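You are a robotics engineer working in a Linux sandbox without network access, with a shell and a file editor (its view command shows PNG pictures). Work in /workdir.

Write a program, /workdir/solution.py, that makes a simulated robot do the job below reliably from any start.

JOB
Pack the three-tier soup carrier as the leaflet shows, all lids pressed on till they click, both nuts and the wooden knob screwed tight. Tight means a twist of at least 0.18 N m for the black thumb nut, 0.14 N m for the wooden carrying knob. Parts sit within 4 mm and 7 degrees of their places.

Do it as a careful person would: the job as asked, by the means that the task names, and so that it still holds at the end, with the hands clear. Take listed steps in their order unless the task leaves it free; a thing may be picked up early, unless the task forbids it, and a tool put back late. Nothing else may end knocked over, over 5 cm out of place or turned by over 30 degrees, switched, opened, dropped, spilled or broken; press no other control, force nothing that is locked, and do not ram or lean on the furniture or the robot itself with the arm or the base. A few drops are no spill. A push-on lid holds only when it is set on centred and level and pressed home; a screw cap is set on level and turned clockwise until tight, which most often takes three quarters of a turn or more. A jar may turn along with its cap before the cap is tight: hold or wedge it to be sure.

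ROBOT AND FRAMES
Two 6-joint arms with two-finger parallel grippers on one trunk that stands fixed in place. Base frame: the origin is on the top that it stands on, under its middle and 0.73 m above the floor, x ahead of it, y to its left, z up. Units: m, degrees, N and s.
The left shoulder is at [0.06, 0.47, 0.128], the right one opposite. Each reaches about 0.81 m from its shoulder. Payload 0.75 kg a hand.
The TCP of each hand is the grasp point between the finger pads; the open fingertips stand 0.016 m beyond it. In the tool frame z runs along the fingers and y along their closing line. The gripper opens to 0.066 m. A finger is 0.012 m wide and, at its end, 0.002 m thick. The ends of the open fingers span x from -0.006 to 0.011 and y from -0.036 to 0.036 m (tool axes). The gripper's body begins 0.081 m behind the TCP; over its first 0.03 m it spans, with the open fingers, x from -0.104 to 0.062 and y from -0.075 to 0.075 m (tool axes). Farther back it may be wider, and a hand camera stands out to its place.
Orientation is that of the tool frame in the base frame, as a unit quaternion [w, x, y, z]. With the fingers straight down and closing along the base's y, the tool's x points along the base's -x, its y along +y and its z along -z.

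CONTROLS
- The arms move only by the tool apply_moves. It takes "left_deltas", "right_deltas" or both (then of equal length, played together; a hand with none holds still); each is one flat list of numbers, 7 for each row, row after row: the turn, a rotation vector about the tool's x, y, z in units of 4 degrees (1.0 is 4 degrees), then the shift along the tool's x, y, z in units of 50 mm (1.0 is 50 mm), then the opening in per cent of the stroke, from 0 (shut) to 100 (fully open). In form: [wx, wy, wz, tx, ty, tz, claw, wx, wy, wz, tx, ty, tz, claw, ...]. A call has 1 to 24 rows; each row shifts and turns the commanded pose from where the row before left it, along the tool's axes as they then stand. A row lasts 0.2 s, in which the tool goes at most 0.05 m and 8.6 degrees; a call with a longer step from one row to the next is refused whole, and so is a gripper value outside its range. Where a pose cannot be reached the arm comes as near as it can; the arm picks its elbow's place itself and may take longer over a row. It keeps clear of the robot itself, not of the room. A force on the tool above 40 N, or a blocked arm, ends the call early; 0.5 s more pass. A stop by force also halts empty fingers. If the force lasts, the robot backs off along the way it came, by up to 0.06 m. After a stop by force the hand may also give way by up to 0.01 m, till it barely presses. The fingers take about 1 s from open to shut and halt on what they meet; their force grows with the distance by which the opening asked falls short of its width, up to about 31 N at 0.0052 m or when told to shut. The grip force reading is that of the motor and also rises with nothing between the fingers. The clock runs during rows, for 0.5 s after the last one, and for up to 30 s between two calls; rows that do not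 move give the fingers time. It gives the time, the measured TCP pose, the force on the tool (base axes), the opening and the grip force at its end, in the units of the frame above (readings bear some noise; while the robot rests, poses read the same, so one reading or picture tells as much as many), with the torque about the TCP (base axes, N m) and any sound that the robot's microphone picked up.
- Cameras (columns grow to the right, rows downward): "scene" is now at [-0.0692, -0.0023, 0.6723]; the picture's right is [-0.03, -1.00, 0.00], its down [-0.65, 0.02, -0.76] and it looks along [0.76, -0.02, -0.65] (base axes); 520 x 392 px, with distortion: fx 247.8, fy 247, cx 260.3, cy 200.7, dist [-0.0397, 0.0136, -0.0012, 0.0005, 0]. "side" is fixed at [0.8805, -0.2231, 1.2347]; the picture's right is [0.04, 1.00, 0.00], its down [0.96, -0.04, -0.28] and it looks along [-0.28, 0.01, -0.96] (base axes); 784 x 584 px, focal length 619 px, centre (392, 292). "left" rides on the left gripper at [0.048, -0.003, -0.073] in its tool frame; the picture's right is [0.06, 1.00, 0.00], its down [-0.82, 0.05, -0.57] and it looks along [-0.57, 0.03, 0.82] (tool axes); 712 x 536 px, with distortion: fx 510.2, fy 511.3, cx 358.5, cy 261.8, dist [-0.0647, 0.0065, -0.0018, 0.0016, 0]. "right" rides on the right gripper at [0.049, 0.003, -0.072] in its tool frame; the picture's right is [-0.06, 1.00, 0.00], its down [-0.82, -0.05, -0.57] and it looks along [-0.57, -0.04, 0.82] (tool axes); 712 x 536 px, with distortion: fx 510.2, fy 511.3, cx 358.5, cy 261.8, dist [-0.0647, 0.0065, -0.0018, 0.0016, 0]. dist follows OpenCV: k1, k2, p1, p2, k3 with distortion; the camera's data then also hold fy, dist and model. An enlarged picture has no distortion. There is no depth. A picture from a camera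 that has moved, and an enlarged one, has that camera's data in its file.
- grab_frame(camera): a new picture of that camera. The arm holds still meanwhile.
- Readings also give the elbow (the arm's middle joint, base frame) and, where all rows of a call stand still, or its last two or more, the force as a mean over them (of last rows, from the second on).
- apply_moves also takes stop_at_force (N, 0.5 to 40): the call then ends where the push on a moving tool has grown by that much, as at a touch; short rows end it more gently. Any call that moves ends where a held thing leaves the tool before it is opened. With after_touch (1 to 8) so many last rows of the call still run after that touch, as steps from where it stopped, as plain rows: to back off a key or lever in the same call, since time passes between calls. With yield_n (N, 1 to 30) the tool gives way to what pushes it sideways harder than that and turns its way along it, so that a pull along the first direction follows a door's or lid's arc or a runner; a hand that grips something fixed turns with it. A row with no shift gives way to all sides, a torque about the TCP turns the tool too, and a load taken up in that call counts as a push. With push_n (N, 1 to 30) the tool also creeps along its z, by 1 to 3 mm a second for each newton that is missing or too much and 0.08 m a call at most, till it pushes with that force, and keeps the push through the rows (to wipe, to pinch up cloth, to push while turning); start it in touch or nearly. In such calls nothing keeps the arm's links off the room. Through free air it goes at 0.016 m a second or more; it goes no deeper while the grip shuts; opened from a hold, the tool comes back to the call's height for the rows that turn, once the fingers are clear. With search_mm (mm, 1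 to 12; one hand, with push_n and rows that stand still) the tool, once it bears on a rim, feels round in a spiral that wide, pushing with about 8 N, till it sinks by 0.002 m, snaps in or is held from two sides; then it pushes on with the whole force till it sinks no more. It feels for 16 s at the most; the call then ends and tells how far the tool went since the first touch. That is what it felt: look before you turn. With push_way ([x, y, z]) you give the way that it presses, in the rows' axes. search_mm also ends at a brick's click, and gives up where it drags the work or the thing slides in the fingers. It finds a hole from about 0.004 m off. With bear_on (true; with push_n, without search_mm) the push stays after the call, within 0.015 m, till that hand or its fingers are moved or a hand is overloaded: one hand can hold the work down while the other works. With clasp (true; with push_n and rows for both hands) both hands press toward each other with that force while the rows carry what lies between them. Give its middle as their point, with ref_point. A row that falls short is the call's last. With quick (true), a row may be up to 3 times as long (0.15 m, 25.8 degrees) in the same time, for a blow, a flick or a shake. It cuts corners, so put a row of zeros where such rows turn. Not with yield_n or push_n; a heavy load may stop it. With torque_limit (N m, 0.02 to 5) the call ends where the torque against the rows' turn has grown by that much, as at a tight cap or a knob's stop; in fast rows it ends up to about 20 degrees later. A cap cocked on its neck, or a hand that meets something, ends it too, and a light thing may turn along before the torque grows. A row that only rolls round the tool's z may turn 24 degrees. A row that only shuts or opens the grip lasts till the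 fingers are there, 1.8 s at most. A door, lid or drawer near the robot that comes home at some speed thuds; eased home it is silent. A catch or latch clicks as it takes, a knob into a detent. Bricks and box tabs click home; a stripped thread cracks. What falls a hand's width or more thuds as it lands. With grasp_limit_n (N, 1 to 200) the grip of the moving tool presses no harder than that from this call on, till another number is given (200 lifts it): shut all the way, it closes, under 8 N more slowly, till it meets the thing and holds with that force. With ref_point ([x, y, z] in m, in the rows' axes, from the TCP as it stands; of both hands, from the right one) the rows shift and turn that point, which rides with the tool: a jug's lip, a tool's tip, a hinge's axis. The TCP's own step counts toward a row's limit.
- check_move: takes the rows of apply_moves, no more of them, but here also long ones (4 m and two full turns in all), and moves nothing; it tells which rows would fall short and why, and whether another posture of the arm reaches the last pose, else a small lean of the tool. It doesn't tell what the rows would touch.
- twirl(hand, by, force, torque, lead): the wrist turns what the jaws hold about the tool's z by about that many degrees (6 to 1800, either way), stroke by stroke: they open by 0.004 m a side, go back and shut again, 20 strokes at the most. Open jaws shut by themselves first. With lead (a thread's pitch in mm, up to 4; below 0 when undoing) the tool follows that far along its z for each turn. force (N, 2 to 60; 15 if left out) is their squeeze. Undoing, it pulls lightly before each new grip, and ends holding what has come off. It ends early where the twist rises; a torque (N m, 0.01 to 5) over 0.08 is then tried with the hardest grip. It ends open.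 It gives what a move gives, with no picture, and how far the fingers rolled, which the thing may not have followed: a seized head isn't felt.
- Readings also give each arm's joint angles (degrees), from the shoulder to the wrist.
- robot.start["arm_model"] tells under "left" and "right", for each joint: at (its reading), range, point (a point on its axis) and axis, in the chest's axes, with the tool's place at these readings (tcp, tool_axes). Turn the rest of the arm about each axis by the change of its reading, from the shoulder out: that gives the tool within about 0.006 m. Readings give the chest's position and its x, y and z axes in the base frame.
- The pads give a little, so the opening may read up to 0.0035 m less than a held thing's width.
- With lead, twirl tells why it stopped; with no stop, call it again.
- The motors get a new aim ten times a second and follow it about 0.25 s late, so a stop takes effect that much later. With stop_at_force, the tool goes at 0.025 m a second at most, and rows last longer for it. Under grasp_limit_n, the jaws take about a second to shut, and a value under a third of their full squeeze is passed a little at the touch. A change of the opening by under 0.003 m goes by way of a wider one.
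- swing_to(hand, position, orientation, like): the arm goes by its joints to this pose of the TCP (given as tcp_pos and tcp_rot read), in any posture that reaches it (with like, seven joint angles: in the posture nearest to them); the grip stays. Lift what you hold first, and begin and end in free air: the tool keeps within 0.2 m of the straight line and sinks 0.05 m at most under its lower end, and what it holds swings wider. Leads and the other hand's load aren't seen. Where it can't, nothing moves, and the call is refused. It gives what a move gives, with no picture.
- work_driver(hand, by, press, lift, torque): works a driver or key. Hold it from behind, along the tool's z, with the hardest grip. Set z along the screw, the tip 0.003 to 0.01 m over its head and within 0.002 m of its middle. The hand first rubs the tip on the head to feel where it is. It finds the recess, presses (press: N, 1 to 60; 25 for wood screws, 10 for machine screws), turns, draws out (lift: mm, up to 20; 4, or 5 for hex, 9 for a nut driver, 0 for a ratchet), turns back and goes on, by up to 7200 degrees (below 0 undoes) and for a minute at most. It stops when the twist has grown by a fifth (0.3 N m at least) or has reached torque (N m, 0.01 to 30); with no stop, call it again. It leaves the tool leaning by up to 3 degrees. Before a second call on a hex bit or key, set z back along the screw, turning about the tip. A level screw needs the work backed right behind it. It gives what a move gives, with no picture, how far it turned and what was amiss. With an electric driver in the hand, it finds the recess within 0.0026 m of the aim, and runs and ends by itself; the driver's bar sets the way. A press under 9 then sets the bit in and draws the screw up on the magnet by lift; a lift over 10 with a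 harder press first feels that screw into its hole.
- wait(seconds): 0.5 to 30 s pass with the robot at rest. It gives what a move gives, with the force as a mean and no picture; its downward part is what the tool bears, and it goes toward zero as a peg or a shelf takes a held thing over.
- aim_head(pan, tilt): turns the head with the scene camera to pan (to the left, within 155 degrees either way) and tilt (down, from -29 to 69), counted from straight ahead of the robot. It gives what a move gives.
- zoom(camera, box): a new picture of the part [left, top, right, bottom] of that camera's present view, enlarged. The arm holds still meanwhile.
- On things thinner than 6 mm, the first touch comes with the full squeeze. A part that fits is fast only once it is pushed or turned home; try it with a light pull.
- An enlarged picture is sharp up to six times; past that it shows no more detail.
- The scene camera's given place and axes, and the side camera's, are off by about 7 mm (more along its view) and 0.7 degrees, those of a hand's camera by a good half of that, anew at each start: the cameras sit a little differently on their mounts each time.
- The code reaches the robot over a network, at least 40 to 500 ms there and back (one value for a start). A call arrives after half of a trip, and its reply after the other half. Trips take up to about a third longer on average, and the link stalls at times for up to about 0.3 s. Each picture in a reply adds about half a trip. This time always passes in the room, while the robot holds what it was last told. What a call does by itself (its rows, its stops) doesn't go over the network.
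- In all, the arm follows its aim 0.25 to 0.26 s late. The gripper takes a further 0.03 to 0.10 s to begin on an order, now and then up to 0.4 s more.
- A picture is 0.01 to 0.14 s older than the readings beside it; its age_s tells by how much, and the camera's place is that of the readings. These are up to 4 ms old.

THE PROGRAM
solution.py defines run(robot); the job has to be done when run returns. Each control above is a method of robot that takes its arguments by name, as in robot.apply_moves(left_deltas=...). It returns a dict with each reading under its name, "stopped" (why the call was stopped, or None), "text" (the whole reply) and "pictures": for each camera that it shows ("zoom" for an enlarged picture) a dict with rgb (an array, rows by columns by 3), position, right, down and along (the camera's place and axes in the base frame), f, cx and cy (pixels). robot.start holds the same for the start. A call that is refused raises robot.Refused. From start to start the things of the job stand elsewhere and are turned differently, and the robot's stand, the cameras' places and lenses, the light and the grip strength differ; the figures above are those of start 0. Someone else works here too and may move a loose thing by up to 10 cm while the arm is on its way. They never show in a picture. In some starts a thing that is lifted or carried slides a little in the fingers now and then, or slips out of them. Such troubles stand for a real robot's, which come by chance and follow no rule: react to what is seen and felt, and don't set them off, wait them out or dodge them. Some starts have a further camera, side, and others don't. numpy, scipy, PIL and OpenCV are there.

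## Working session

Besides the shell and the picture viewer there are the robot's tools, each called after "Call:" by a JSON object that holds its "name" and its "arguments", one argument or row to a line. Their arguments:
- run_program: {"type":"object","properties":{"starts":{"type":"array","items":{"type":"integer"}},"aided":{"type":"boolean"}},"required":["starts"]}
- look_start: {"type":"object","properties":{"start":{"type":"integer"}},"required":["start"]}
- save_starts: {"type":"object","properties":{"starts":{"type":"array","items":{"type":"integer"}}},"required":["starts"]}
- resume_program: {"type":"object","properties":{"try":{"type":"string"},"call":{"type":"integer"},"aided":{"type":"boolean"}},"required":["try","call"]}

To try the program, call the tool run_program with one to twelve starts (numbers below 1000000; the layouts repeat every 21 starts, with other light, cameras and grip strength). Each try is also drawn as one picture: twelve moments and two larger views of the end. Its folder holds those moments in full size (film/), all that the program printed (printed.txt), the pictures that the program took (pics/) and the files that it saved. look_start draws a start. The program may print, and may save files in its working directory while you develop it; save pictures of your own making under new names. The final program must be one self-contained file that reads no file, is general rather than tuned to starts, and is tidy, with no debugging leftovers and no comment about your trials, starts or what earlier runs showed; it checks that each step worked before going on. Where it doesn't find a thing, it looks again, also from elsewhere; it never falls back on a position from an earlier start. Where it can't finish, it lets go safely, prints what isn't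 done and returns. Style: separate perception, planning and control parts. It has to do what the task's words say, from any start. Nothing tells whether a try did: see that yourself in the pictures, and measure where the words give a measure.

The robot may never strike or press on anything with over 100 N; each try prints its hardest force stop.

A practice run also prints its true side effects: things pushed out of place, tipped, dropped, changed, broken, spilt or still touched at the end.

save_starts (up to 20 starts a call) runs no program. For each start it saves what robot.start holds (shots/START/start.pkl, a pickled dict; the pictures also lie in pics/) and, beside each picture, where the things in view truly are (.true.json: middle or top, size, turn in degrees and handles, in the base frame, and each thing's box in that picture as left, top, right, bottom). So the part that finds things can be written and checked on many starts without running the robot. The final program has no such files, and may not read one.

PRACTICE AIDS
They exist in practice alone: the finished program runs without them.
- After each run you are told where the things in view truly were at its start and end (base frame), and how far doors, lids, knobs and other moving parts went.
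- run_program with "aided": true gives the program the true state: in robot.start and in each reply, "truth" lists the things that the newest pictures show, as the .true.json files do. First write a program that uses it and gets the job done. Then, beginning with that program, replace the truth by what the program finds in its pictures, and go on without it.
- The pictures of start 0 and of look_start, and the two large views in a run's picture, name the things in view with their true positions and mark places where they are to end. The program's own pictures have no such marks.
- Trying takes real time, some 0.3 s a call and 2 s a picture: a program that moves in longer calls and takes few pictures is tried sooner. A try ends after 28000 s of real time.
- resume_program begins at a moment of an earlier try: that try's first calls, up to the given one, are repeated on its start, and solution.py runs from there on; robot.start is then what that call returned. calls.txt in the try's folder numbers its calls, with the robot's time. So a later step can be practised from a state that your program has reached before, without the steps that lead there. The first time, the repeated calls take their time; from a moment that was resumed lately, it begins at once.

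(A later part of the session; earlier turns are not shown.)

```bash
cd /workdir; cat src/c_parts.py src/f_world.py
```

```text
from b_kinematics import *

# -----------------------------------------------------------------------------
# The kinds of things on the table, each drawn with its foot at the origin
# -----------------------------------------------------------------------------

ROD_X = 74
SOCKET_Y = -73.9
BOARD_TOP = 0.009
BOARD_HALF = np.array([0.165, 0.165])


class Kind:
    """What things of one kind have in common.

    paints: colours, each with points of the surface that show it.
    period: the turn after which the thing looks the same; 0 if it is round.
    foot: the radius of the face that it stands on, if that is round.
    match: how well pictures must match for such a thing to count as found.
    """

    def __init__(self, name, count, solids, paints, period=0.0, foot=0.0, mass=0.02, match=0.42):
        self.name, self.count, self.period, self.foot = name, count, period, foot * MM
        self.mass, self.match = mass, match
        self.shape = Shape(*solids)
        self.paints = {colour: np.vstack(points) for colour, points in paints.items()}
        self.radius = self.shape.high[:2].max()
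        self.height = self.shape.high[2]
        self.surface = self.shape.surface(self.shape.radius / 8, self.shape.radius / 6)
        self.skin = self.shape.surface(max(2.5 * MM, self.shape.radius / 45), 12 * MM)
        self.bulk = Shape(tube(0, foot + 3, -5, self.height / MM)) if foot else self.shape

    def __deepcopy__(self, memo):
        return self

    def stances(self, toppled=False):
        """The axes with which such a thing may stand, or else lie."""
        if toppled:
            turns = np.arange(0, 2 * np.pi, 0.009 / self.shape.radius)
            return [rot_z(turn) @ rot_x(np.pi / 2) for turn in turns] + [rot_x(np.pi)]
        return [rot_z(turn) for turn in ([0] if self.foot else np.arange(0, self.period, 0.009 / self.radius))]


def tin(name, colour, fittings, mass, **paints):
    body = Lathe([(0, 0), (56, 0), (56.3, 4.2), (60, 4.2), (60, 50.1), (57.5, 50.1), (57.5, 4.5), (0, 4.5)])
    ears = [solid for x in (1, -1) for solid in (tube(7.4, 10.1, 37, 41.4, (x * ROD_X, 0)),
                                                 box((x * 59.5, x * 65), (-4, 4), (37, 41.4)))]
    paints = {colour: [ring(60, 16), ring(60, 30)], "grey": [ring(57.5, 44)], **paints}
    return Kind(name, 1, [body, *ears, *fittings], paints, np.pi, 56, mass, match=0.3)


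def squashed(kind, width):
    """A soft, round thing as it looks when it is squeezed to that width along its y."""
    corners = np.vstack([ring(*station, 24) for station in kind.shape.solids[0].profile / MM]) - kind.shape.middle
    stretch = min(width / 2 / kind.radius, 1) ** np.array([-0.16, 0.9, -0.16])
    return Kind(kind.name, 1, [Hull((corners * stretch + kind.shape.middle) / MM)], {})


def strip(start, end):
    return np.linspace(start, end, 8) * MM


FRAME = Kind("frame", 1, [
    Lathe([(0, 0), (85, 0), (85.8, 1), (85.8, 7), (85, 8), (0, 8)]),
    *(Lathe([(0, 8), (5.2, 8), (5.2, 170), (2.7, 170), (2.7, 187), (0, 187)], (x, 0)) for x in (ROD_X, -ROD_X)),
    box((-10, 10), (SOCKET_Y - 5.5, SOCKET_Y + 5.5), (8, 42)),
    box((-7.2, 7.2), (SOCKET_Y - 2.8, SOCKET_Y + 2.8), (41.9, 42.01))],
    {"steel": [ring(30, 8), ring(60, 8)]}, 2 * np.pi, 85, 1.4)
BLUE_TIN = tin("blue tin", "blue", [box((-57.6, 57.6), (-1.1, 1.1), (5, 24.4)),
                                    box((-1.1, 1.1), (-57.6, 57.6), (5, 24.4))], 0.15)
GREEN_TIN = tin("green tin", "green", [*(tube(22.5, 25, 5, 10.1, (x, 0)) for x in (28, -28)),
                                       *(tube(11, 13.5, 5, 16, (0, y)) for y in (39, -39))], 0.15)
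RED_TIN = tin("red tin", "red", [tube(0, 57.6, 7, 31)], 0.3, yellow=[ring(20, 31), ring(42, 31)])
STEEL_LID = Kind("steel lid", 1, [
    Lathe([(0, 0), (56, 0), (56, 5.2), (60.2, 5.2), (60.2, 7), (13.8, 7), (13.8, 24), (0, 24)])],
    {"steel": [ring(35, 7), ring(52, 7)], "black": [ring(13.8, 16), ring(7, 24)]}, foot=56, mass=0.1)
YOKE = Kind("yoke", 1, [
    box((-88, 88), (-12, 12), (0, 4.2)), tube(0, 2.7, 4.2, 17),
    *(tube(0, 4, 4.1, 4.21, (x, 0)) for x in (ROD_X, -ROD_X))],
    {"steel": [strip((-62, y, 4.2), (62, y, 4.2)) for y in (-6, 6)]}, np.pi, mass=0.08, match=0.48)
SPOON = Kind("spoon", 1, [
    box((-5.9, 5.9), (-1.5, 1.5), (0, 104)),
    Hull([(r * x * 16, y, 125 + r * z * 22.3) for x, z, _ in ring(1000, 0, 24)
          for r, y in ((1, 0), (0.7, 2.2), (0.7, -2.2))])],
    {"grey": [strip((0, y, 115), (0, y, 138)) for y in (-2.2, 2.2)]}, np.pi, match=0.55)
SPOON_HANDLE = Kind("spoon", 1, SPOON.shape.solids[:1], {})
POT_LID = Kind("pot lid", 2, [Lathe([(0, 0), (24.3, 0), (24.4, 13.3), (23.2, 15.1), (0, 15.1)])],
               {"orange": [ring(10, 15.1), ring(19, 15.1), ring(24.4, 8)]}, foot=24.3)
POT = Kind("pot", 2, [Lathe([(0, 0), (21, 0), (21, 29.1), (17.9, 29.1), (17.9, 20.5), (0, 20.5)])],
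           {"white": [ring(21, 23), ring(19.5, 29.1)], "chutney": [ring(9, 20.5)]}, foot=21, mass=0.04)
ROLL = Kind("roll", 4, [Lathe([(0, 0), (14.6, 0), (18.5, 4.3), (19.4, 13), (17.2, 21), (12.4, 27), (0, 30)])],
            {"crust": [ring(17.2, 21), ring(12.4, 27), ring(5, 29)]}, foot=16, match=0.48)
KNOB = Kind("knob", 1, [Lathe([(0, 0), (13, 0), (17.8, 12), (18.8, 23.6), (16, 31), (9, 33.8), (0, 33.8)])],
            {"brown": [ring(18.2, 16), ring(17.4, 27.5), ring(8, 33.8)]}, foot=13)
PHIAL = Kind("phial", 2, [Lathe([(0, 0), (9, 0), (9, 26.7), (9.6, 26.7), (9.6, 37), (9, 37.7), (0, 37.7)])],
             {"yellow": [ring(9, 10), ring(9, 20)], "black": [ring(9.6, 32), ring(5, 37.7)]}, foot=9, match=0.35)
NUT = Kind("nut", 2, [Lathe([(3.3, 0), (13.1, 0), (14.5, 2.8), (14.5, 14.2), (12.8, 16.1), (3.3, 16.1)])],
           {"black": [ring(14.4, 8), ring(10, 16.1)]}, foot=13.1)
PART_KINDS = (FRAME, BLUE_TIN, GREEN_TIN, RED_TIN, STEEL_LID, YOKE, SPOON, POT_LID, POT, ROLL, KNOB, PHIAL, NUT)
# What a hand's camera may see of a thing from so near by that the rest is out of view.
DETAILS = {FRAME: [Kind("socket", 1, FRAME.shape.solids[3:], {}),
                   *(Kind("stud", 1, [tube(0, 2.7, 176, 187, (x, 0))], {}) for x in (ROD_X, -ROD_X))],
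           YOKE: [Kind("stud", 1, YOKE.shape.solids[1:2], {})]}

BOARD = Kind("board", 2, [box((-165, 165), (-165, 165), (0, 9))],
             {"wood": [strip((-150, y, 9), (150, y, 9)) for y in (-150, -75, 0, 75, 150)]}, np.pi, match=0.25)
LEAFLET = Kind("leaflet", 1, [
    slab([(0, 3), (-3.5, 1), (-147, 262), (-150.5, 260)], 210), box((-190, 0), (-210, 210), (0, 3)),
    *(Hull([(x, y + side, z) for x, z in ((-5, 3), (-180, 3), (-127, 220)) for side in (-1.5, 1.5)])
      for y in (-125, 125))],
    {"grey": [strip((x, -200, 3), (x, 200, 3)) for x in (-30, -90)]}, 2 * np.pi, match=0.25)
RESTS = Kind("yoke rests", 1, [box((x - 6, x + 6), (-15.5, 15.5), (-8, 0)) for x in (46, -46)], {})
HOLDER = Kind("spoon holder", 1, [box((-10, 10), (-5.5, 5.5), (0, 34))],
              {"brown": [strip((-7, y, 6), (7, y, 28)) for y in (-5.5, 5.5)]}, np.pi)
HELD_SPOON = Kind("spoon holder", 1, [*HOLDER.shape.solids, *SPOON.shape.solids],
                  {colour: [points] for kind in (HOLDER, SPOON) for colour, points in kind.paints.items()},
                  np.pi, match=0.3)
from e_belief import *

# =============================================================================
# Perception: finding and following the things
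# =============================================================================

TABLE_LOW, TABLE_HIGH = np.array([0.12, -0.6]), np.array([0.78, 0.6])
SEARCH_CELL = 0.11
ROUGHNESS = {BOARD: 1.5, LEAFLET: 3.0, SPOON: 0.4, HELD_SPOON: 1.5, HOLDER: 0.5, ROLL: 0.3, KNOB: 0.25}
SECOND_THOUGHTS = sigmas(2.5, 2.5, 2, 2)
# A hand's camera sees what that hand holds always from the same side, and so with the same error in depth.
HELD_DEPTH_NOISE = 4 * MM
TABLE_SPOTS = grid(TABLE_LOW, TABLE_HIGH, SEARCH_CELL)


def fit_noise(view, kind, pose):
    """The covariance of the errors that every fit has, however many edges it uses."""
    middle = apply(pose, kind.shape.middle)
    way = middle - view.eye
    blur = ROUGHNESS.get(kind, 0.12) * MM + 0.2 * norm(way) / view.f
    lean = blur / kind.shape.radius
    noise = np.diag(np.repeat([blur, lean], 3) ** 2)
    noise[:3, :3] += np.outer(way, way) * (1.5 * lean) ** 2
    to_origin = lever(pose[:3, 3] - middle)
    return to_origin @ noise @ to_origin.T


def best_supported(hints):
    """Sorts hints, each a score, a middle, axes and a view, by their own score and those of hints nearby in other views."""
    scores, middles, _, views = map(np.array, zip(*hints))
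    support = scores ** 2
    for number, near in enumerate(cKDTree(middles).query_ball_point(middles, 0.009)):
        support[number] += sum({views[other]: scores[other] ** 2 for other in sorted(near, key=scores.item)}.values())
    return [hints[number] for number in np.argsort(-support)]


class World:
    """All things, arms and cameras, with one filter over their errors."""

    def __init__(self, arms, cameras):
        self.arms, self.cameras = arms, cameras
        self.things = [Thing(kind) for kind in (BOARD, LEAFLET, RESTS, HELD_SPOON, *PART_KINDS) for _ in range(kind.count)]
        self.filter = Filter([*arms.values(), *cameras.values(), *self.things])

    def of(self, *kinds):
        return [thing for thing in self.things if thing.kind in kinds]

    def known(self):
        return [thing for thing in self.things if thing.found]

    def solids(self, but=None):
        return [(thing.kind.shape, thing.pose) for thing in self.known() if thing is not but and thing.kind is not BOARD]

    def off_board(self, spots):
        """How far spots lie outside the nearer board; below 0 is inside."""
        overs = [np.abs((spots - board.pose[:2, 3]) @ board.pose[:2, :2]) - BOARD_HALF for board in self.of(BOARD) if board.found]
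        gaps = [norm(np.maximum(over, 0)) + np.minimum(over.max(-1), 0) for over in overs]
        return np.min([np.ones(spots.shape[:-1]), *gaps], 0)

    def rests(self, kind, spot, axes):
        """The poses in which a thing with these axes may have come to rest near a spot."""
        gap = self.off_board(spot[:2])
        out = np.r_[self.off_board(spot[:2] + 1e-6 * np.eye(2)) - gap, 0] / 1e-6
        foot = max(kind.foot, 0.012)
        if kind in (BOARD, LEAFLET):
            ways = [(0, np.zeros(3))]
        else:
            ways = [(height, np.zeros(3)) for height, fits in ((BOARD_TOP, gap < 0.008), (0, gap > foot - 0.012)) if fits]
            if -0.008 < gap < foot + 0.012:
                ways += [(BOARD_TOP / span, np.cross(UP, out) * np.arcsin(BOARD_TOP / (span * foot)))
                         for span in (1.1, 1.4, 1.9)]
        if kind is YOKE:
            ways += [(BOARD_TOP + 0.008, axes[:, 1] * lean * DEG) for lean in (0, 5, -5)]
        return [make_pose([*spot[:2], height - (kind.surface @ axes[2]).min()], rotation(lean) @ axes)
                for height, lean in ways]

    def stands_flat(self, kind, pose):
        level = BOARD_TOP * (pose[2, 3] > BOARD_TOP / 2)
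        return kind is not SPOON and abs(pose[2, 3] - level) < 2.5 * MM and tilt_of(pose) < 2.5 * MM / kind.radius

    def place(self, thing, pose, view):
        """Starts afresh with a thing that a view shows at a pose."""
        if self.stands_flat(thing.kind, pose):
            level = BOARD_TOP * (pose[2, 3] > BOARD_TOP / 2)
            pose = make_pose(view.at_height(view.project(pose[:3, 3]), level), rot_z(yaw_of(pose)))
            spread = sigmas(60, 0.2, 0.15, 5)
        else:
            spread = sigmas(60, 3, 0.15 / thing.kind.shape.radius, 8)
        thing.relative, thing.parent = pose, None
        self.filter.forget(thing, spread)
        across = np.linalg.svd([thing.middle - view.eye])[2][1:] @ lever(thing.middle - thing.pose[:3, 3])[:3]
        self.filter.measure(across @ self.filter.between(thing, view.camera), np.zeros(2), np.full(2, 2 * MM))

    def note_seated(self, thing, relative):
        """A part in its seat is level with what it rests on, and at a known height over that."""
        thing.seated = True
        if thing.kind not in (ROLL, SPOON):
            change = np.r_[relative[2, 3] - thing.relative[2, 3], np.cross(thing.relative[:3, 2], UP)[:2]]
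            self.filter.measure(np.eye(self.filter.size)[thing.slots][2:5], change, sigmas(0, 0.5, 0.2, 0)[2:5])

    def enter(self, view):
        """Takes over the postures of a view, and gives it the camera's pose and the robot's shapes."""
        for side, (q, opening) in view.postures.items():
            self.filter.move(self.arms[side], q, opening)
        view.pose = view.camera.pose
        view.robot = [(shape, pose) for arm in self.arms.values() for shape, pose in arm.solids()
                      if arm is not view.camera.parent or shape in FINGERS.values()]

    def shown_share(self, view, thing, detail=None):
        """The share of a thing, or of a detail of it, that lies in a view and is not hidden by others."""
        others = in_the_way(view, self.solids(but=thing), thing.middle, thing.kind.shape.radius)
        return view.visible(apply(thing.pose, (detail or thing.kind).surface[::5]), others).mean()

    def guise(self, view, thing):
        """What a view shows of a thing: the thing as it now looks, a detail, or None."""
        share = self.shown_share(view, thing)
        details = (detail for detail in DETAILS.get(thing.kind, ()) if share < 0.2 and self.shown_share(view, thing, detail) > 0.5
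                   and 0.03 < view.depth(apply(thing.pose, detail.shape.middle)) < 0.2)
        return next(details, thing.guise or thing.kind if share > 0.06 else None)

    @contextlib.contextmanager
    def looking_back(self):
        """Puts the arms back to their present postures after work on earlier views."""
        present = [(arm, arm.q, arm.opening) for arm in self.arms.values()]
        yield
        for posture in present:
            self.filter.move(*posture)

    def learn(self, view, thing, sought):
        """Fits a thing to a view and takes in the result. A sought thing that is not where expected is sought farther off."""
        self.enter(view)
        kind, others = self.guise(view, thing) or thing.kind, self.solids(but=thing)
        slopes, grain = self.filter.between(thing, view.camera), FINEST_GRAIN * (1.7 if thing.kind is ROLL else 1)
        prior = slopes @ self.filter.covariance @ slopes.T + fit_noise(view, kind, thing.pose)
        fit = Fit([view], kind, thing.pose, prior, others, grain)
        if sought and fit.seen > 0.45 and not fit.good:
            wider = prior + slopes[:, thing.slots] * SECOND_THOUGHTS ** 2 @ slopes[:, thing.slots].T
            second = Fit([view], kind, thing.pose, wider, others, grain)
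            if second.good and second.seen > 0.4 and (second.quality > fit.quality + 0.15 or fit.surprise > 5):
                self.filter.loosen(thing, SECOND_THOUGHTS)
                fit, prior = second, wider
        if fit.passable if sought or kind in DETAILS.get(thing.kind, ()) else fit.good:
            if thing.parent and thing.parent is view.camera.parent:
                depth = np.r_[unit(thing.middle - view.eye) * HELD_DEPTH_NOISE, 0, 0, 0]
                fit.weaken(prior, np.outer(depth, depth))
            self.filter.update(slopes, prior, fit.change, fit.information)
        return fit

    def observe(self, view, things, sought=None):
        """Learns from how the things look in a view, from the plainest to the sought one; returns the fit of each."""
        def plainness(thing):
            share = view.visible(apply(thing.pose, thing.kind.surface[::5]), []).mean()
            return (thing is not sought) * share ** 2 * thing.kind.shape.radius ** 0.3 / ROUGHNESS.get(thing.kind, 0.12)

        self.enter(view)
        fits = {thing: self.learn(view, thing, thing is sought) for thing in sorted(things, key=plainness, reverse=True)}
        self.enter(view)
        return fits

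    def find_bearings(self, view):
        """Learns roughly where a hand's camera points."""
        self.enter(view)
        _, pose = align(view, [(thing.kind.shape, thing.pose) for thing in self.known()])
        board = self.of(BOARD)[0]
        spot = view.at_height(view.centre, 0)
        moved = difference(view.pose @ inverse(pose) @ make_pose(spot), make_pose(spot))
        seen = np.kron(np.eye(2), view.pose[:3, :3].T)[[0, 1, 5]]
        slopes = seen @ lever(spot - board.pose[:3, 3]) @ self.filter.between(board, view.camera)
        self.filter.measure(slopes, seen @ moved, np.array([5 * MM, 5 * MM, 1.2 * DEG]))

    def glimpses(self, view, kind, spots, stances):
        """Yields a score, a middle and axes wherever the view hints at a thing near one of the spots."""
        for spot, axes in itertools.product(spots[np.argsort(spots @ view.pose[:2, 2])], stances):
            pose = make_pose([*spot, BOARD_TOP / 2 - (kind.surface @ axes[2]).min()], axes)
            middle = apply(pose, kind.shape.middle)
            if view.shows(middle, -SEARCH_CELL / 2 * view.f / norm(middle - view.eye)):
                patch = view.whole(view.depth(middle) / view.f / np.clip(kind.radius / 25, 1.2 * MM, None), self.known())
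                reach = int(0.6 * SEARCH_CELL * patch.f / patch.depth(middle))
                scores = patch.sweep_colours(kind, pose, None, reach)
                if scores.max() > 0.4:
                    scores = scores * patch.sweep_edges(*patch.outline(kind.shape, pose, None, 4)[1:3], reach)
                    tops = (scores == cv2.dilate(scores, np.ones((15, 15)))) & (scores > max(0.6 * scores.max(), 0.05))
                    for row, column in np.argwhere(tops)[:6]:
                        pixel = patch.project(middle) + [column - reach, row - reach]
                        yield scores[row, column], patch.at_height(pixel, middle[2]), axes

    def examine(self, views, kind, middle, stances):
        """Fits a thing that the first view shows at about middle; returns its match, from 0 to 1, and its pose."""
        things, first = self.solids(), views[0]
        points = apply(make_pose(middle - kind.shape.middle), kind.surface[::4])
        worth = {view: view.visible(points, in_the_way(view, things, middle, kind.shape.radius)).mean() for view in views[1:]}
        views = [first, *sorted((view for view in worth if worth[view] > 0.4), key=worth.get)[-4:]]
        lean = 0.12 / kind.shape.radius if len(views) > 1 else 0.7
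        prior = np.diag(sigmas(3, 2.5 if kind in PART_KINDS and len(views) > 1 else 0.3, lean if kind in PART_KINDS else 0.01, 8) ** 2)
        matches = [(0.0, None)]
        for axes in stances:
            for pose in self.rests(kind, middle, axes):
                there = apply(pose, kind.shape.middle)
                pose = shifted(pose, first.at_height(first.project(middle), there[2]) - there)
                if kind.foot and kind.period:
                    pose = best_turn(first, kind, pose)
                fit = Fit(views, kind, pose, prior, things, 0.7 * MM)
                if fit.seen > 0.3:
                    likely = 1 if self.stands_flat(kind, pose) else 0.96
                    matches.append((likely * fit.quality * np.sqrt(fit.colour()) * min(fit.seen, 1) ** 0.25, fit.pose))
        return max(matches, key=rank)

    def has_room(self, kind, middle):
        points = middle + grid([-0.6] * 3, [0.6] * 3, 0.4) * (kind.shape.high - kind.shape.middle).min()
        points = np.vstack([points, middle + ring(kind.shape.high[:2].min() / MM / 2, 0, 8)])
        return all(thing.kind.bulk.distance(apply(inverse(thing.pose), points), 0.01) > 0 for thing in self.known()
                   if thing.kind not in (BOARD, HOLDER, RESTS) or kind is BOARD)

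    def search(self, kind, views, spots, stances, jointly):
        """Seeks the missing things of a kind near the spots; returns those that it found.

        Hints are examined in all views jointly, or else in the one that gave them.
        """
        missing = [thing for thing in self.of(kind) if not thing.found]
        for view in views:
            self.enter(view)
        hints = [(*hint, view) for view in views for hint in self.glimpses(view, kind, spots, stances)]
        tried, matches, found = [], [], []
        for _, middle, axes, view in best_supported(hints) if jointly and hints else sorted(hints, key=rank, reverse=True):
            repeats = sum(norm(middle - other) < 0.015 for other in tried)
            if len(tried) < 5 + 5 * jointly + 3 * len(missing) and repeats < 2 and self.has_room(kind, middle):
                tried.append(middle)
                others = [other for other in views if jointly and other is not view]
                matches.append((*self.examine([view, *others], kind, middle, [axes]), view))
        for score, pose, view in sorted(matches, key=rank, reverse=True):
            if score > kind.match and len(found) < len(missing) and self.has_room(kind, apply(pose, kind.shape.middle)):
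                found.append(missing[len(found)])
                self.enter(view)
                self.place(found[-1], pose, view)
        for view in views if jointly else ():
            self.observe(view, found)
        return found

    def sketch(self, overview, tiles):
        """Finds what the head's camera shows."""
        self.search(BOARD, [overview], TABLE_SPOTS, [rot_z(turn * DEG) for turn in (-4, 0, 4)], False)
        self.search(LEAFLET, [overview], TABLE_SPOTS, [rot_z(turn * DEG) for turn in range(-18, 19, 3)], False)
        for tile in tiles:
            self.observe(tile, self.known())
        for kind in (HELD_SPOON if kind is SPOON else kind for kind in PART_KINDS):
            self.search(kind, tiles, TABLE_SPOTS, kind.stances(), False)

    def calibrate(self, views):
        """Learns the arms' errors from how their cameras see the things that plainly stand flat."""
        marks = [thing for thing in self.known() if self.stands_flat(thing.kind, thing.pose)]

        def wealth(view):
            self.enter(view)
            return view.visible(np.array([thing.middle for thing in marks]), []).sum()

        for view in sorted(views, key=lambda view: (view.camera.parent is None, wealth(view)), reverse=True):
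            self.enter(view)
            if self.filter.doubt(view.camera, None)[3:].max() > 2 * DEG:
                self.find_bearings(view)
            self.observe(view, marks)
        self.refine(views, marks)

    def review(self, views):
        """Fits each part to all views at once, and gives up those that they do not bear out."""
        for view in views:
            self.enter(view)
        for thing in (thing for thing in self.known() if thing.kind not in (BOARD, LEAFLET)):
            pose, middle, thing.relative = thing.pose, thing.middle, None
            first = max((view for view in views if not view.camera.parent),
                        key=lambda view: view.shows(apply(pose, thing.kind.surface)).mean())
            others = [view for view in views if view.camera.parent]
            score, fitted = self.examine([first, *others], thing.kind, middle, [rot_z(yaw_of(pose))])
            if score > thing.kind.match:
                self.place(thing, fitted, first)
        self.refine(views, self.known())

    def refine(self, views, things):
        """Goes through the views once more, from the present estimate."""
        self.filter.covariance *= 5
        for thing in things:
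            flat = self.stands_flat(thing.kind, thing.pose)
            self.filter.forget(thing, sigmas(2, 0.2, 0.15, 2) if flat else sigmas(2, 2, 0.1 / thing.kind.shape.radius, 2))
        for view in views:
            self.observe(view, things)

    def complete(self, views, spots=TABLE_SPOTS):
        """Seeks all missing things in the views. The yoke's rests lie where it is first seen."""
        with self.looking_back():
            for kind, toppled in itertools.product(PART_KINDS, (False, True)):
                if kind is SPOON and self.of(HELD_SPOON):
                    self.find_spoon(views)
                elif not all(thing.found for thing in self.of(kind)) and not (toppled and kind.radius > 0.03):
                    self.search(kind, views, spots, kind.stances(toppled), True)
        rests, yoke = self.of(RESTS, YOKE)
        if yoke.found and not rests.found:
            rests.relative = yoke.pose

    def find_spoon(self, views):
        """Seeks the spoon and its holder as one thing, and then follows each on its own."""
        holder, spoon = self.of(HELD_SPOON, SPOON)
        if holder.found or self.search(HELD_SPOON, views, TABLE_SPOTS, HELD_SPOON.stances(), True):
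            holder.kind, spoon.parent, spoon.relative = HOLDER, holder, np.eye(4)
            self.filter.forget(spoon, sigmas(1, 0.3, 2, 4))
            self.filter.attach(spoon, None)
            for view in views:
                self.observe(view, [spoon])
```

```bash
cd /workdir; cat src/g_paths.py; sed -n 1,260p src/h_grips.py
```

```text
from f_world import *

# =============================================================================
# Planning: clearance and paths
# =============================================================================

FAR = 0.02
TRAVEL_MARGIN = 0.018
WALL_BEYOND_BOARDS, NEAREST_WALL = 0.66, 0.62
CHANCE = np.random.default_rng(0)
FINGER_CORNERS = np.vstack([solid.corners for solid in FINGERS[1].solids])
PALM_CORNERS = np.vstack([solid.corners for solid in PALM.solids])
HAND_SKINS = {shape: shape.surface(8 * MM, 15 * MM) for shape in (*FINGERS.values(), PALM)}
LINK_SKIN = unit(grid([-1] * 3, [1] * 3, 0.5)) * LINK_RADIUS
ARM_BASE_SKIN = Lathe([(0, -128), (105, -128), (105, -108), (70, -108), (70, -40), (50, 25), (0, 25)]).surface(0.015, 0.015)


class Unable(Exception):
    """A step cannot be done as it was meant to be."""


class Room:
    """What one arm has to keep clear of: the things as they stand now, and any further points."""

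    def __init__(self, world, arm, but=None, with_other_arm=True, further=()):
        self.arm = arm
        points = [apply(thing.pose, thing.kind.skin) for thing in world.known()
                  if thing is not but and thing.kind is not BOARD and not thing.rides_on(arm)]
        points += [*further, *(other.chain.shoulder + ARM_BASE_SKIN for other in world.arms.values())]
        for other in (other for other in world.arms.values() if with_other_arm and other is not arm):
            points += [apply(pose, HAND_SKINS[shape]) for shape, pose in hand_solids(other.pose, other.opening)]
            points += [bone + LINK_SKIN for bone in other.bones(other.q)]
        self.points = np.vstack(points)
        self.columns = np.array(self.points.T, np.float32, order="C")
        self.tree = cKDTree(self.points, balanced_tree=False)
        self.boards = [inverse(board.pose) for board in world.of(BOARD) if board.found]
        self.wall = NEAREST_WALL
        if len(self.boards) == BOARD.count:
            self.wall = max(self.wall, np.mean([board.pose[1, 3] for board in world.of(BOARD)]) + WALL_BEYOND_BOARDS)

    def above_ground(self, points):
        """The distance of each point from the table, the boards and the wall on the left."""
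        gaps = np.minimum(points[:, 2], self.wall - points[:, 1])
        for board in self.boards if gaps.min() < FAR + BOARD_TOP else ():
            gaps = np.minimum(gaps, BOARD.shape.solids[0].distance(apply(board, points)))
        return gaps

    def around_hand(self, tool, opening):
        """The clearances of the fingers from things, of the fingers from the ground, and of the palm."""
        back = inverse(tool).astype(np.float32)
        x, y, z = back[:3, :3] @ self.columns + back[:3, 3:]
        near = np.flatnonzero((np.abs(x + 0.025) < 0.107) & (np.abs(y) < 0.095) & (np.abs(z + 0.08) < 0.116))
        x, y, z = x[near], np.abs(y[near]), z[near]
        corners = FINGER_CORNERS + [0, opening / 2, 0]
        ground = self.above_ground(apply(tool, np.vstack([corners, corners * [1, -1, 1], PALM_CORNERS])))
        return (FINGERS[1].distance(np.array([x, y - opening / 2, z]).T, FAR), ground[:2 * len(corners)].min(),
                min(PALM.distance(np.array([x, y, z]).T, FAR), ground[2 * len(corners):].min()))

    def around_links(self, q):
        bones = self.arm.bones(q)[16:]
        gaps = self.tree.query(bones, distance_upper_bound=FAR + LINK_RADIUS)[0]
        return min(gaps.min(), self.wall - bones[:, 1].max() - 0.012) - LINK_RADIUS

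    def clearance(self, q, opening, load):
        """The clearance of the whole arm; load is None, or the kind of a held thing with its pose in the tool frame."""
        tool = self.arm.tool(q)
        least = min(*self.around_hand(tool, opening), self.around_links(q))
        if load:
            points = apply(tool @ load[1], load[0].surface[::2])
            least = min(least, self.tree.query(points, distance_upper_bound=FAR)[0].min(), self.above_ground(points).min())
        return least


def wrist_of(tool):
    return tool[:3, 3] - WRIST_TO_TCP * tool[:3, 2]


def posture_for(arm, tool):
    if (q := arm.nearest_joints(tool)) is None:
        raise Unable("the place is out of reach")
    return q


def follow(arm, tools):
    """The joint path through a row of tool poses, or None if the arm cannot follow them."""
    path = []
    for tool in tools:
        q = arm.nearest_joints(tool)
        if q is None or path and np.abs(q - path[-1]).max() > 30 * DEG:
            return None
        path.append(q)


def line(arm, end):
    """The joint path that takes the tool straight to a pose, or None."""
    change = difference(end, arm.pose)
    count = int(norm(change[:3]) / 0.01 + norm(change[3:]) / (5 * DEG)) + 2
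    path = follow(arm, (changed(arm.pose, change * share) for share in np.linspace(0, 1, count)[1:]))
    return None if path is None else np.vstack([arm.q, path])


def clearing_rise(room, load):
    """How far the hand has to go straight up to be clear of everything."""
    for rise in np.arange(0, 0.2, 0.01):
        q = room.arm.nearest_joints(shifted(room.arm.pose, rise * UP))
        if q is not None and room.clearance(q, room.arm.opening, load) > TRAVEL_MARGIN / 2:
            break
    return rise


def free_descent(room, load):
    """How far the hand can go straight down before it or its load comes to touch something."""
    for depth in np.arange(2 * MM, 0.45, 2 * MM):
        q = room.arm.nearest_joints(shifted(room.arm.pose, -depth * UP))
        if q is None or room.clearance(q, room.arm.opening, load) < 2 * MM:
            break
    return depth - 2 * MM


def leg(arm, start, end, level):
    """The joint path between two postures; with level, a held thing is not tipped on the way."""
    first, last = arm.tool(start), arm.tool(end)
    shares = np.linspace(0, 1, int(norm(last[:3, 3] - first[:3, 3]) / 0.02 + np.abs(end - start).max() / (10 * DEG)) + 2)
    path = start + np.outer(shares, end - start)
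    if level is None:
        return path
    tools = []
    for q, share in zip(path, shares):
        tool = arm.tool(q)
        up = unit((1 - share) * first[:3, :3] @ level + share * last[:3, :3] @ level)
        axes = shortest_turn(tool[:3, :3] @ level, up) @ tool[:3, :3]
        wrist = np.r_[wrist_of(tool)[:2], (1 - share) * wrist_of(first)[2] + share * wrist_of(last)[2]]
        tools.append(make_pose(wrist + WRIST_TO_TCP * axes[:, 2], axes))
    return follow(arm, tools)


def detours(arm, q, scattered):
    """Postures with the tool raised and drawn in from where q has it, and so many more scattered around there."""
    tool = arm.tool(q)
    inward = unit((arm.chain.shoulder - tool[:3, 3]) * [1, 1, 0])
    tools = [shifted(tool, inward * back + UP * rise) for back in (0, 0.05, 0.14) for rise in (0, 0.03, 0.065, 0.12, 0.2, 0.28)]
    tools += [changed(tool, change) for change in CHANCE.normal(size=(scattered, 6)) * sigmas(50, 50, 0, 35) + [0, 0, 0.04, 0, 0, 0]]
    postures = (arm.nearest_joints(tool, (5 if arm.load else 25) * DEG) for tool in tools[1:] if tool[2, 3] < 0.42)
    return [posture for posture in postures if posture is not None]


def route(room, start, end, opening, load):
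    """A short way between two postures, as a list of joint paths, with the widest margin that there is room for."""
    for share, scattered in ((1, 0), (0.6, 0), (0.6, 25), (0.3, 40)):
        nodes = np.array([start, end, *detours(room.arm, start, scattered), *detours(room.arm, end, scattered)])
        if paths := route_through(room, nodes, opening, load, share * TRAVEL_MARGIN):
            return paths
    raise Unable("there is no clear way")


def route_through(room, nodes, opening, load, margin):
    """The shortest clear way from the first node to the second, or None. Near those two, the margin may be less."""
    arm = room.arm
    places = np.array([arm.tool(q)[:3, 3] for q in nodes])
    lengths = norm(places[:, None] - places) + 0.05 * norm(nodes[:, None] - nodes) + 0.04
    lengths *= 1 + 3 * bool(load) * (places[:, None, 2] + places[:, 2])
    tight = np.array([room.clearance(q, opening, load) for q in nodes[:2]]) - 2 * MM

    def clear(q):
        away = norm(arm.tool(q)[:3, 3] - places[:2]) + 0.05 * norm(q - nodes[:2])
        return room.clearance(q, opening, load) > min(margin, *(tight + margin * away / 0.15))

    for node in (node for node, q in enumerate(nodes) if not clear(q)):
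        lengths[node] = lengths[:, node] = 0
    legs = {}
    while True:
        before = dijkstra(lengths, indices=0, return_predecessors=True)[1]
        if before[1] < 0:
            return None
        steps = [(before[1], 1)]
        while steps[0][0] != 0:
            steps.insert(0, (before[steps[0][0]], steps[0][0]))
        for step in (step for step in steps if step not in legs):
            path = leg(arm, *nodes[list(step)], load[1][:3, 2] if load else None)
            if path is None or not all(clear(q) for q in (*path[2:-1:3], *path[1:-1:3], *path[3:-1:3])):
                lengths[step] = 0
                break
            legs[step] = path
        else:
            return [legs[step] for step in steps]
from g_paths import *

# =============================================================================
# Planning: grips, and how to bring a thing to its place
# =============================================================================

PAD = np.array([2, 0, 8]) * MM
SPREAD_TO_TAKE, SPREAD_TO_LEAVE, SPREAD_TO_TWIST = 12 * MM, 5 * MM, 18 * MM
FREE = 12 * MM
SIGHT = rot_y(-23 * DEG) @ UP
MOVE_COST, DROP_COST = 2.0, 0.2 / MM
PITCHES = (-20, -10, 0, 10, 20, 30, 38, 45, 50, 54, 57, 60)
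STEEP_PITCHES = (10, 20, 26, 32, 38, 44, 50)

# tool: the tool's pose in the thing's frame. width: what is between the pads.
# slouch: the tilt with which the thing is let fall flat, where the hand would else meet the table.
Grip = collections.namedtuple("Grip", "tool width cost slouch")
# One end of a move: the tool's pose there, and the height from which it comes straight down.
End = collections.namedtuple("End", "cost tool rise")
NO_END = End(np.inf, None, 0.0)


def grips_at(spot, yaws, width, pitches=PITCHES, cost=0.0):
    """Grips, leaning by the pitches toward the yaws, whose fingertips come down to a spot (millimetres, degrees)."""
    grips = []
    for yaw, pitch in itertools.product(yaws, pitches):
        axes = rot_z(yaw * DEG) @ rot_y(np.pi - pitch * DEG)
        tips = (FINGER_CORNERS[:4] - PAD) @ axes[2]
        tool = make_pose(np.multiply(spot, MM) - axes @ PAD - UP * tips.min(), axes)
        grips.append(Grip(tool, width * MM, cost + ((pitch - 10) / 60) ** 2, (pitch - 50) * DEG * (60 < pitch < 90)))
    return grips


WALL_GRIPS = [grip for bearing in range(45, 136, 15) for grip in grips_at(
    rot_z(bearing * DEG) @ [58.7, 0, 33.5], (bearing - 90, bearing + 90), 2.5, (0, 15, 30, 40, 50), ((bearing - 90) / 70) ** 2)]
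GRIPS = {
    BLUE_TIN: WALL_GRIPS, GREEN_TIN: WALL_GRIPS, RED_TIN: WALL_GRIPS,
    ROLL: grips_at((0, 0, 7), [0], 38.8, (-15, 15, *PITCHES, 70, 80)) + grips_at((0, 0, 15), [0], 38, cost=2.0),
    POT: grips_at((0, 0, 13), [0], 42, (*PITCHES, 65, 72)) + grips_at((0, 0, 20.5), [0], 42, STEEP_PITCHES, 1.0),
    POT_LID: grips_at((0, 0, 3), [0], 48.8, (*PITCHES, 67, 74, 81))
    + grips_at((0, 0, 6.5), [0], 48.8, STEEP_PITCHES, 1.2) + grips_at((0, 0, 10), [0], 48.8, STEEP_PITCHES, 5.0),
    PHIAL: grips_at((0, 0, 26), [0], 19.2) + grips_at((0, 0, 30), [0], 19.2, STEEP_PITCHES, 1.0)
    + grips_at((0, 0, 13), [0], 18, (45, 52, 58), 0.1) + grips_at((-6.3, 0, 11), [0], 18, (38, 45, 52, 58), 0.6)
    + grips_at((-2.5, 0, 12), [0], 18, [90]) + grips_at((-6.5, 0, 22), [0], 19, (110, 122, 135)),
    STEEL_LID: grips_at((0, 0, 10), [0], 27.6),
    NUT: grips_at((0, 0, 4), [0], 29, (*PITCHES, 67, 74, 81, 88)) + grips_at((0, 0, 10), [0], 29, STEEP_PITCHES, 4.0),
    KNOB: grips_at((0, 0, 13), [0], 37.6, (*PITCHES, 65)),
    YOKE: [grip for x, z in ((0, 0), (22, -2), (-22, -2), (12, 1.2), (-12, 1.2))
           for grip in grips_at((x, 0, z), (0, 180), 24, PITCHES[2::1 + (z > 0)], max(z, 0))],
    SPOON: grips_at((0, 0, 130), (0, 180), 4.4) + grips_at((0, 0, 88), (0, 180), 3, (60, 70))
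    + grips_at((0, 0, 117), (90, 270), 32, cost=1.0)}


def twisting_grips(height, depth, width):
    """Grips whose axis of roll meets a round thing's axis at a height, and at a depth beyond the TCP (millimetres)."""
    return [Grip(make_pose(UP * (height + 4 * np.sin(pitch)) * MM, rot_y(np.pi - pitch)) @ make_pose(-UP * depth * MM),
                 width * MM, pitch / (8 * DEG), 0) for pitch in np.arange(0, 43, 3) * DEG]


# Lids are pressed with the shut fingertips; nuts and the knob are turned by the wrist.
FASTENING_GRIPS = {NUT: twisting_grips(11, 11, 29), KNOB: twisting_grips(21, 6, 37.6),
                   **{kind: grips_at((-2, 0, kind.height / MM + 4), [0], 0, PITCHES[2:]) for kind in (POT_LID, STEEL_LID)}}


def likenesses(kind, pose, slouch=0.0):
    """The poses in which a thing looks as it does in this one, each tipped by slouch."""
    if kind.period:
        turns = np.arange(0, 2 * np.pi - 0.01, kind.period)
    else:
        turns = np.arange(0, 360, 15) * DEG + np.arctan2(pose[2, 1], pose[2, 0]) * (tilt_of(pose) > 10 * DEG)
    lift = UP * kind.foot * np.sin(slouch)
    return [pose @ make_pose(lift, rot_z(turn) @ rot_y(slouch)) for turn in turns]


def nearest_likeness(kind, pose, near):
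    turn = yaw_of(inverse(pose) @ near)
    return pose @ make_pose(axes=rot_z(turn - wrap(turn, kind.period) if kind.period else turn))


def awkwardness(q):
    """The cost of a posture: high near the joints' limits, and with the wrist wound up."""
    if q is None:
        return np.inf
    slack = np.minimum(q - JOINT_LOW, JOINT_HIGH - q)
    return 2.5 * np.exp(-slack / (8 * DEG)).sum() + 0.15 * q[3] ** 2 + 0.04 * q[5] ** 2


def tightness(fingers, ground, palm):
    """The cost of the hand's clearances. A graze is a last resort."""
    if fingers < -0.6 * MM or ground < 0.2 * MM or palm < 0.8 * MM:
        return np.inf
    grazing = fingers < 0.2 * MM or ground < 0.7 * MM or palm < 2 * MM
    return 3 * (np.exp(-fingers / (2.5 * MM)) + np.exp(-ground / MM) + 1.7 * np.exp(-palm / (5 * MM))) + 5 * grazing


def free_rise(room, kind, pose):
    """How far a thing has to be lifted to be clear of all others."""
    skin = apply(pose, kind.skin[::2])
    rises = np.arange(0.02, 0.2, 0.006)
    return next((rise for rise in rises if room.tree.query(skin + rise * UP, distance_upper_bound=FREE)[0].min() > 0.8 * FREE), rises[-1])


def come_down(room, tool, opening, least_rise, worst):
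    """The end at a tool pose, unless it costs more than worst. The tighter the way down is, the closer it is checked."""
    cost, rise, reached = 0.0, 0.0, 0.0
    while rise < least_rise + 0.12:
        raised = shifted(tool, rise * UP)
        q = room.arm.joints(raised)
        if q is None:
            return End(cost + 0.5, tool, reached) if reached >= least_rise else NO_END
        fingers, ground, palm = room.around_hand(raised, opening)
        palm = min(palm, room.around_links(q))
        cost, reached = max(cost, awkwardness(q) + tightness(fingers, ground, palm)), rise
        if cost >= worst:
            return NO_END
        if rise >= least_rise and min(fingers, ground, palm) > FREE:
            break
        step = np.clip(min(1.3 * palm, 0.01 + fingers), 0.005, 0.02)
        rise = min(rise + step, least_rise) if rise < least_rise else rise + step
    return End(cost, tool, reached)


def best_end(room, poses, grip, spread, least_rise):
    """The best way for the room's arm to have a thing at one of the poses, with that grip."""
    best = NO_END
    options = [(awkwardness(room.arm.joints(pose @ grip.tool)), pose @ grip.tool) for pose in poses]
    for least, tool in sorted(options, key=rank):
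        if least < best.cost:
            best = min(best, come_down(room, tool, grip.width + spread, least_rise, best.cost), key=rank)
    return best


class Stop:
    """A pose at which a thing is taken or left, with the best end there for each arm and grip."""

    def __init__(self, rooms, kind, pose, spread=SPREAD_TO_TAKE, rest=False):
        self.poses, self.spread = {room.arm: pose for room in rooms}, spread
        poses, rise = likenesses(kind, pose), free_rise(rooms[0], kind, pose)
        self.ends = [best_end(room, likenesses(kind, pose, grip.slouch) if rest and grip.slouch else poses, grip, spread, rise)
                     for room in rooms for grip in GRIPS[kind]]
        self.costs = np.array([end.cost for end in self.ends]) + [grip.cost / 2 for _ in rooms for grip in GRIPS[kind]]

    def join(self, other):
        """Takes in the ends that another stop has for a further arm."""
        self.poses, self.ends, self.costs = {**self.poses, **other.poses}, self.ends + other.ends, np.r_[self.costs, other.costs]
        return self

    def to(self, other):
        """The cost of one move from here to another stop."""
        return np.min(self.costs + other.costs) + MOVE_COST

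    def by_one_arm_to(self, other):
        """The least that the ends here and at another stop cost for the same arm."""
        return sum(stop.costs.reshape(len(SIDES), -1).min(1) for stop in (self, other)).min()

    def by_a_rest_to(self, other):
        """About what it costs at the least to get to another stop with a change of grip on the way."""
        return self.costs.min() + other.costs.min() + 2.5 * MOVE_COST


def rooms_without(world, thing, further=()):
    return [Room(world, arm, thing, False, further) for arm in world.arms.values()]


def first_stop(world, thing):
    """The stop at which a thing is taken, with the fingers less wide apart if there is no room otherwise."""
    rooms = rooms_without(world, thing)
    stop = Stop(rooms, thing.kind, thing.pose)
    if stop.costs.min() > 5:
        narrow = Stop(rooms, thing.kind, thing.pose, SPREAD_TO_LEAVE)
        narrow.costs += 1.5
        stop = min(stop, narrow, key=lambda option: option.costs.min())
    np.add.at(stop.costs, thing.grips_tried, 0.6)
    return stop


def last_stop(rooms, seat):
    """The stop at which a part is let go at its seat, by each arm no higher above it than need be."""
    def lowest(room):
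        best = None
        for drop in seat.drops:
            extra = DROP_COST * (drop - seat.drops[0])
            if not best or best.costs.min() > 2 + extra:
                stop = Stop([room], seat.kind, shifted(seat.pose, drop * UP), SPREAD_TO_LEAVE)
                stop.costs += extra
                best = min(stop, best or stop, key=lambda option: option.costs.min())
        return best

    return functools.reduce(Stop.join, map(lowest, rooms))


def resting_places(world, thing, room):
    """A few level poses with free space around them: near either arm, between them, and beyond the frame."""
    kind = thing.kind
    if kind is SPOON:
        return [holder.pose for holder in world.of(HOLDER)]
    spots = grid([0.2, -0.5], [0.64, 0.5], 0.015)
    space = cKDTree(room.points[room.points[:, 2] < 0.2, :2]).query(spots)[0] - kind.radius
    gaps = world.off_board(spots)
    level = (gaps < -max(kind.foot, 0.4 * kind.radius) - 0.004) | (gaps > kind.radius + 0.008)
    spots, space, gaps = (values[level & (space > 0.01)] for values in (spots, space, gaps))
    spans = np.array([norm(spots - arm.chain.shoulder[:2]) for arm in world.arms.values()]).T
    costs = 4 * np.exp(-space / 0.02) + 30 * np.maximum(0.36 - spans.min(1), 0)
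    nearby, beyond = 2 * norm(spots - thing.middle[:2]), 99 * (spots[:, 0] < world.of(FRAME)[0].pose[0, 3] + 0.06)
    wishes = [*itertools.product([nearby], ((0.52, 2), (0.57, 0.72), (0.62, 0.72), (0.59, 0.62))),
              *itertools.product([beyond], ((0.62, 0.72), (0.65, 0.65), (0.66, 0.7)))]
    chosen = {np.argmin(costs + wish + 60 * np.maximum(spans - reaches[::way], 0).sum(1))
              for wish, reaches in wishes for way in (1, -1) if len(spots)}
    stances = [rot_z(turn) for turn in np.arange(0, kind.period or 1, 60 * DEG)]
    if kind is PHIAL and tilt_of(thing.pose) > 45 * DEG:
        stances += [rot_z(turn * DEG) @ rot_x(np.pi / 2) for turn in (-35, 35)]
    return [make_pose([*spots[i], BOARD_TOP * (gaps[i] < 0) - (kind.surface @ axes[2]).min()], axes) for i in chosen for axes in stances]


# One move of a thing, with the cost of all that bring it to its goal, and whether it is the last of them.
Move = collections.namedtuple("Move", "cost thing way arm grip take spread goal leave last")


def plan_move(world, thing, finish, reserved=()):
    """The first of the moves that bring a thing to its last stop; with reserved points, one to a rest clear of them."""
    start = first_stop(world, thing)
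    rooms = rooms_without(world, thing, reserved)
    left = {} if reserved else {finish: 0.0}
    if reserved or thing.kind is not SPOON and start.to(finish) > start.by_a_rest_to(finish):
        rests = [Stop(rooms, thing.kind, pose, rest=True) for pose in resting_places(world, thing, rooms[0])]
        left.update({rest: min(rest.to(finish), 100 if reserved else np.inf) for rest in rests})
        for rest, other in 3 * list(itertools.permutations(rests, 2)):
            left[rest] = min(left[rest], rest.to(other) + left[other])
    cost, stop = min(((start.to(stop) + left[stop], stop) for stop in left), key=rank, default=(np.inf, None))
    if cost == np.inf:
        raise Unable(f"no hand can {'take' if start.costs.min() == np.inf else 'place'} the {thing.name}")
    way = np.argmin(start.costs + stop.costs)
    room, grip = list(itertools.product(rooms, GRIPS[thing.kind]))[way]
    return Move(cost, thing, way, room.arm, grip, start.ends[way], start.spread, stop.poses[room.arm], stop.ends[way], stop is finish)


def passing_trouble(world, thing, start, finish):
    """How hard it is to pass a thing to the other arm, where only that one can bring it to its last stop."""
    if thing.kind is SPOON:
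        return start.to(finish) - MOVE_COST
    if start.by_one_arm_to(finish) <= start.by_a_rest_to(finish):
        return 0.0
    try:
        return max(plan_move(world, thing, finish).cost - start.by_a_rest_to(finish) - MOVE_COST, 0)
    except Unable:
        return np.inf


def hindrance(world, thing):
    """The small thing nearby without which a thing that is hard to take would be much easier to take, or None."""
    cost = min(first_stop(world, thing).costs.min(), 50)
    for other in sorted(world.known(), key=lambda other: norm(other.middle - thing.middle))[1:] if cost > 7 else ():
        if other.kind in SMALL_KINDS and not other.parent and norm(other.middle - thing.middle) < 0.16:
            cleared = copy.deepcopy(world)
            cleared.things[world.things.index(other)].lose()
            if first_stop(cleared, cleared.things[world.things.index(thing)]).costs.min() + first_stop(world, other).costs.min() + 3 < cost:
                return other
    return None
```

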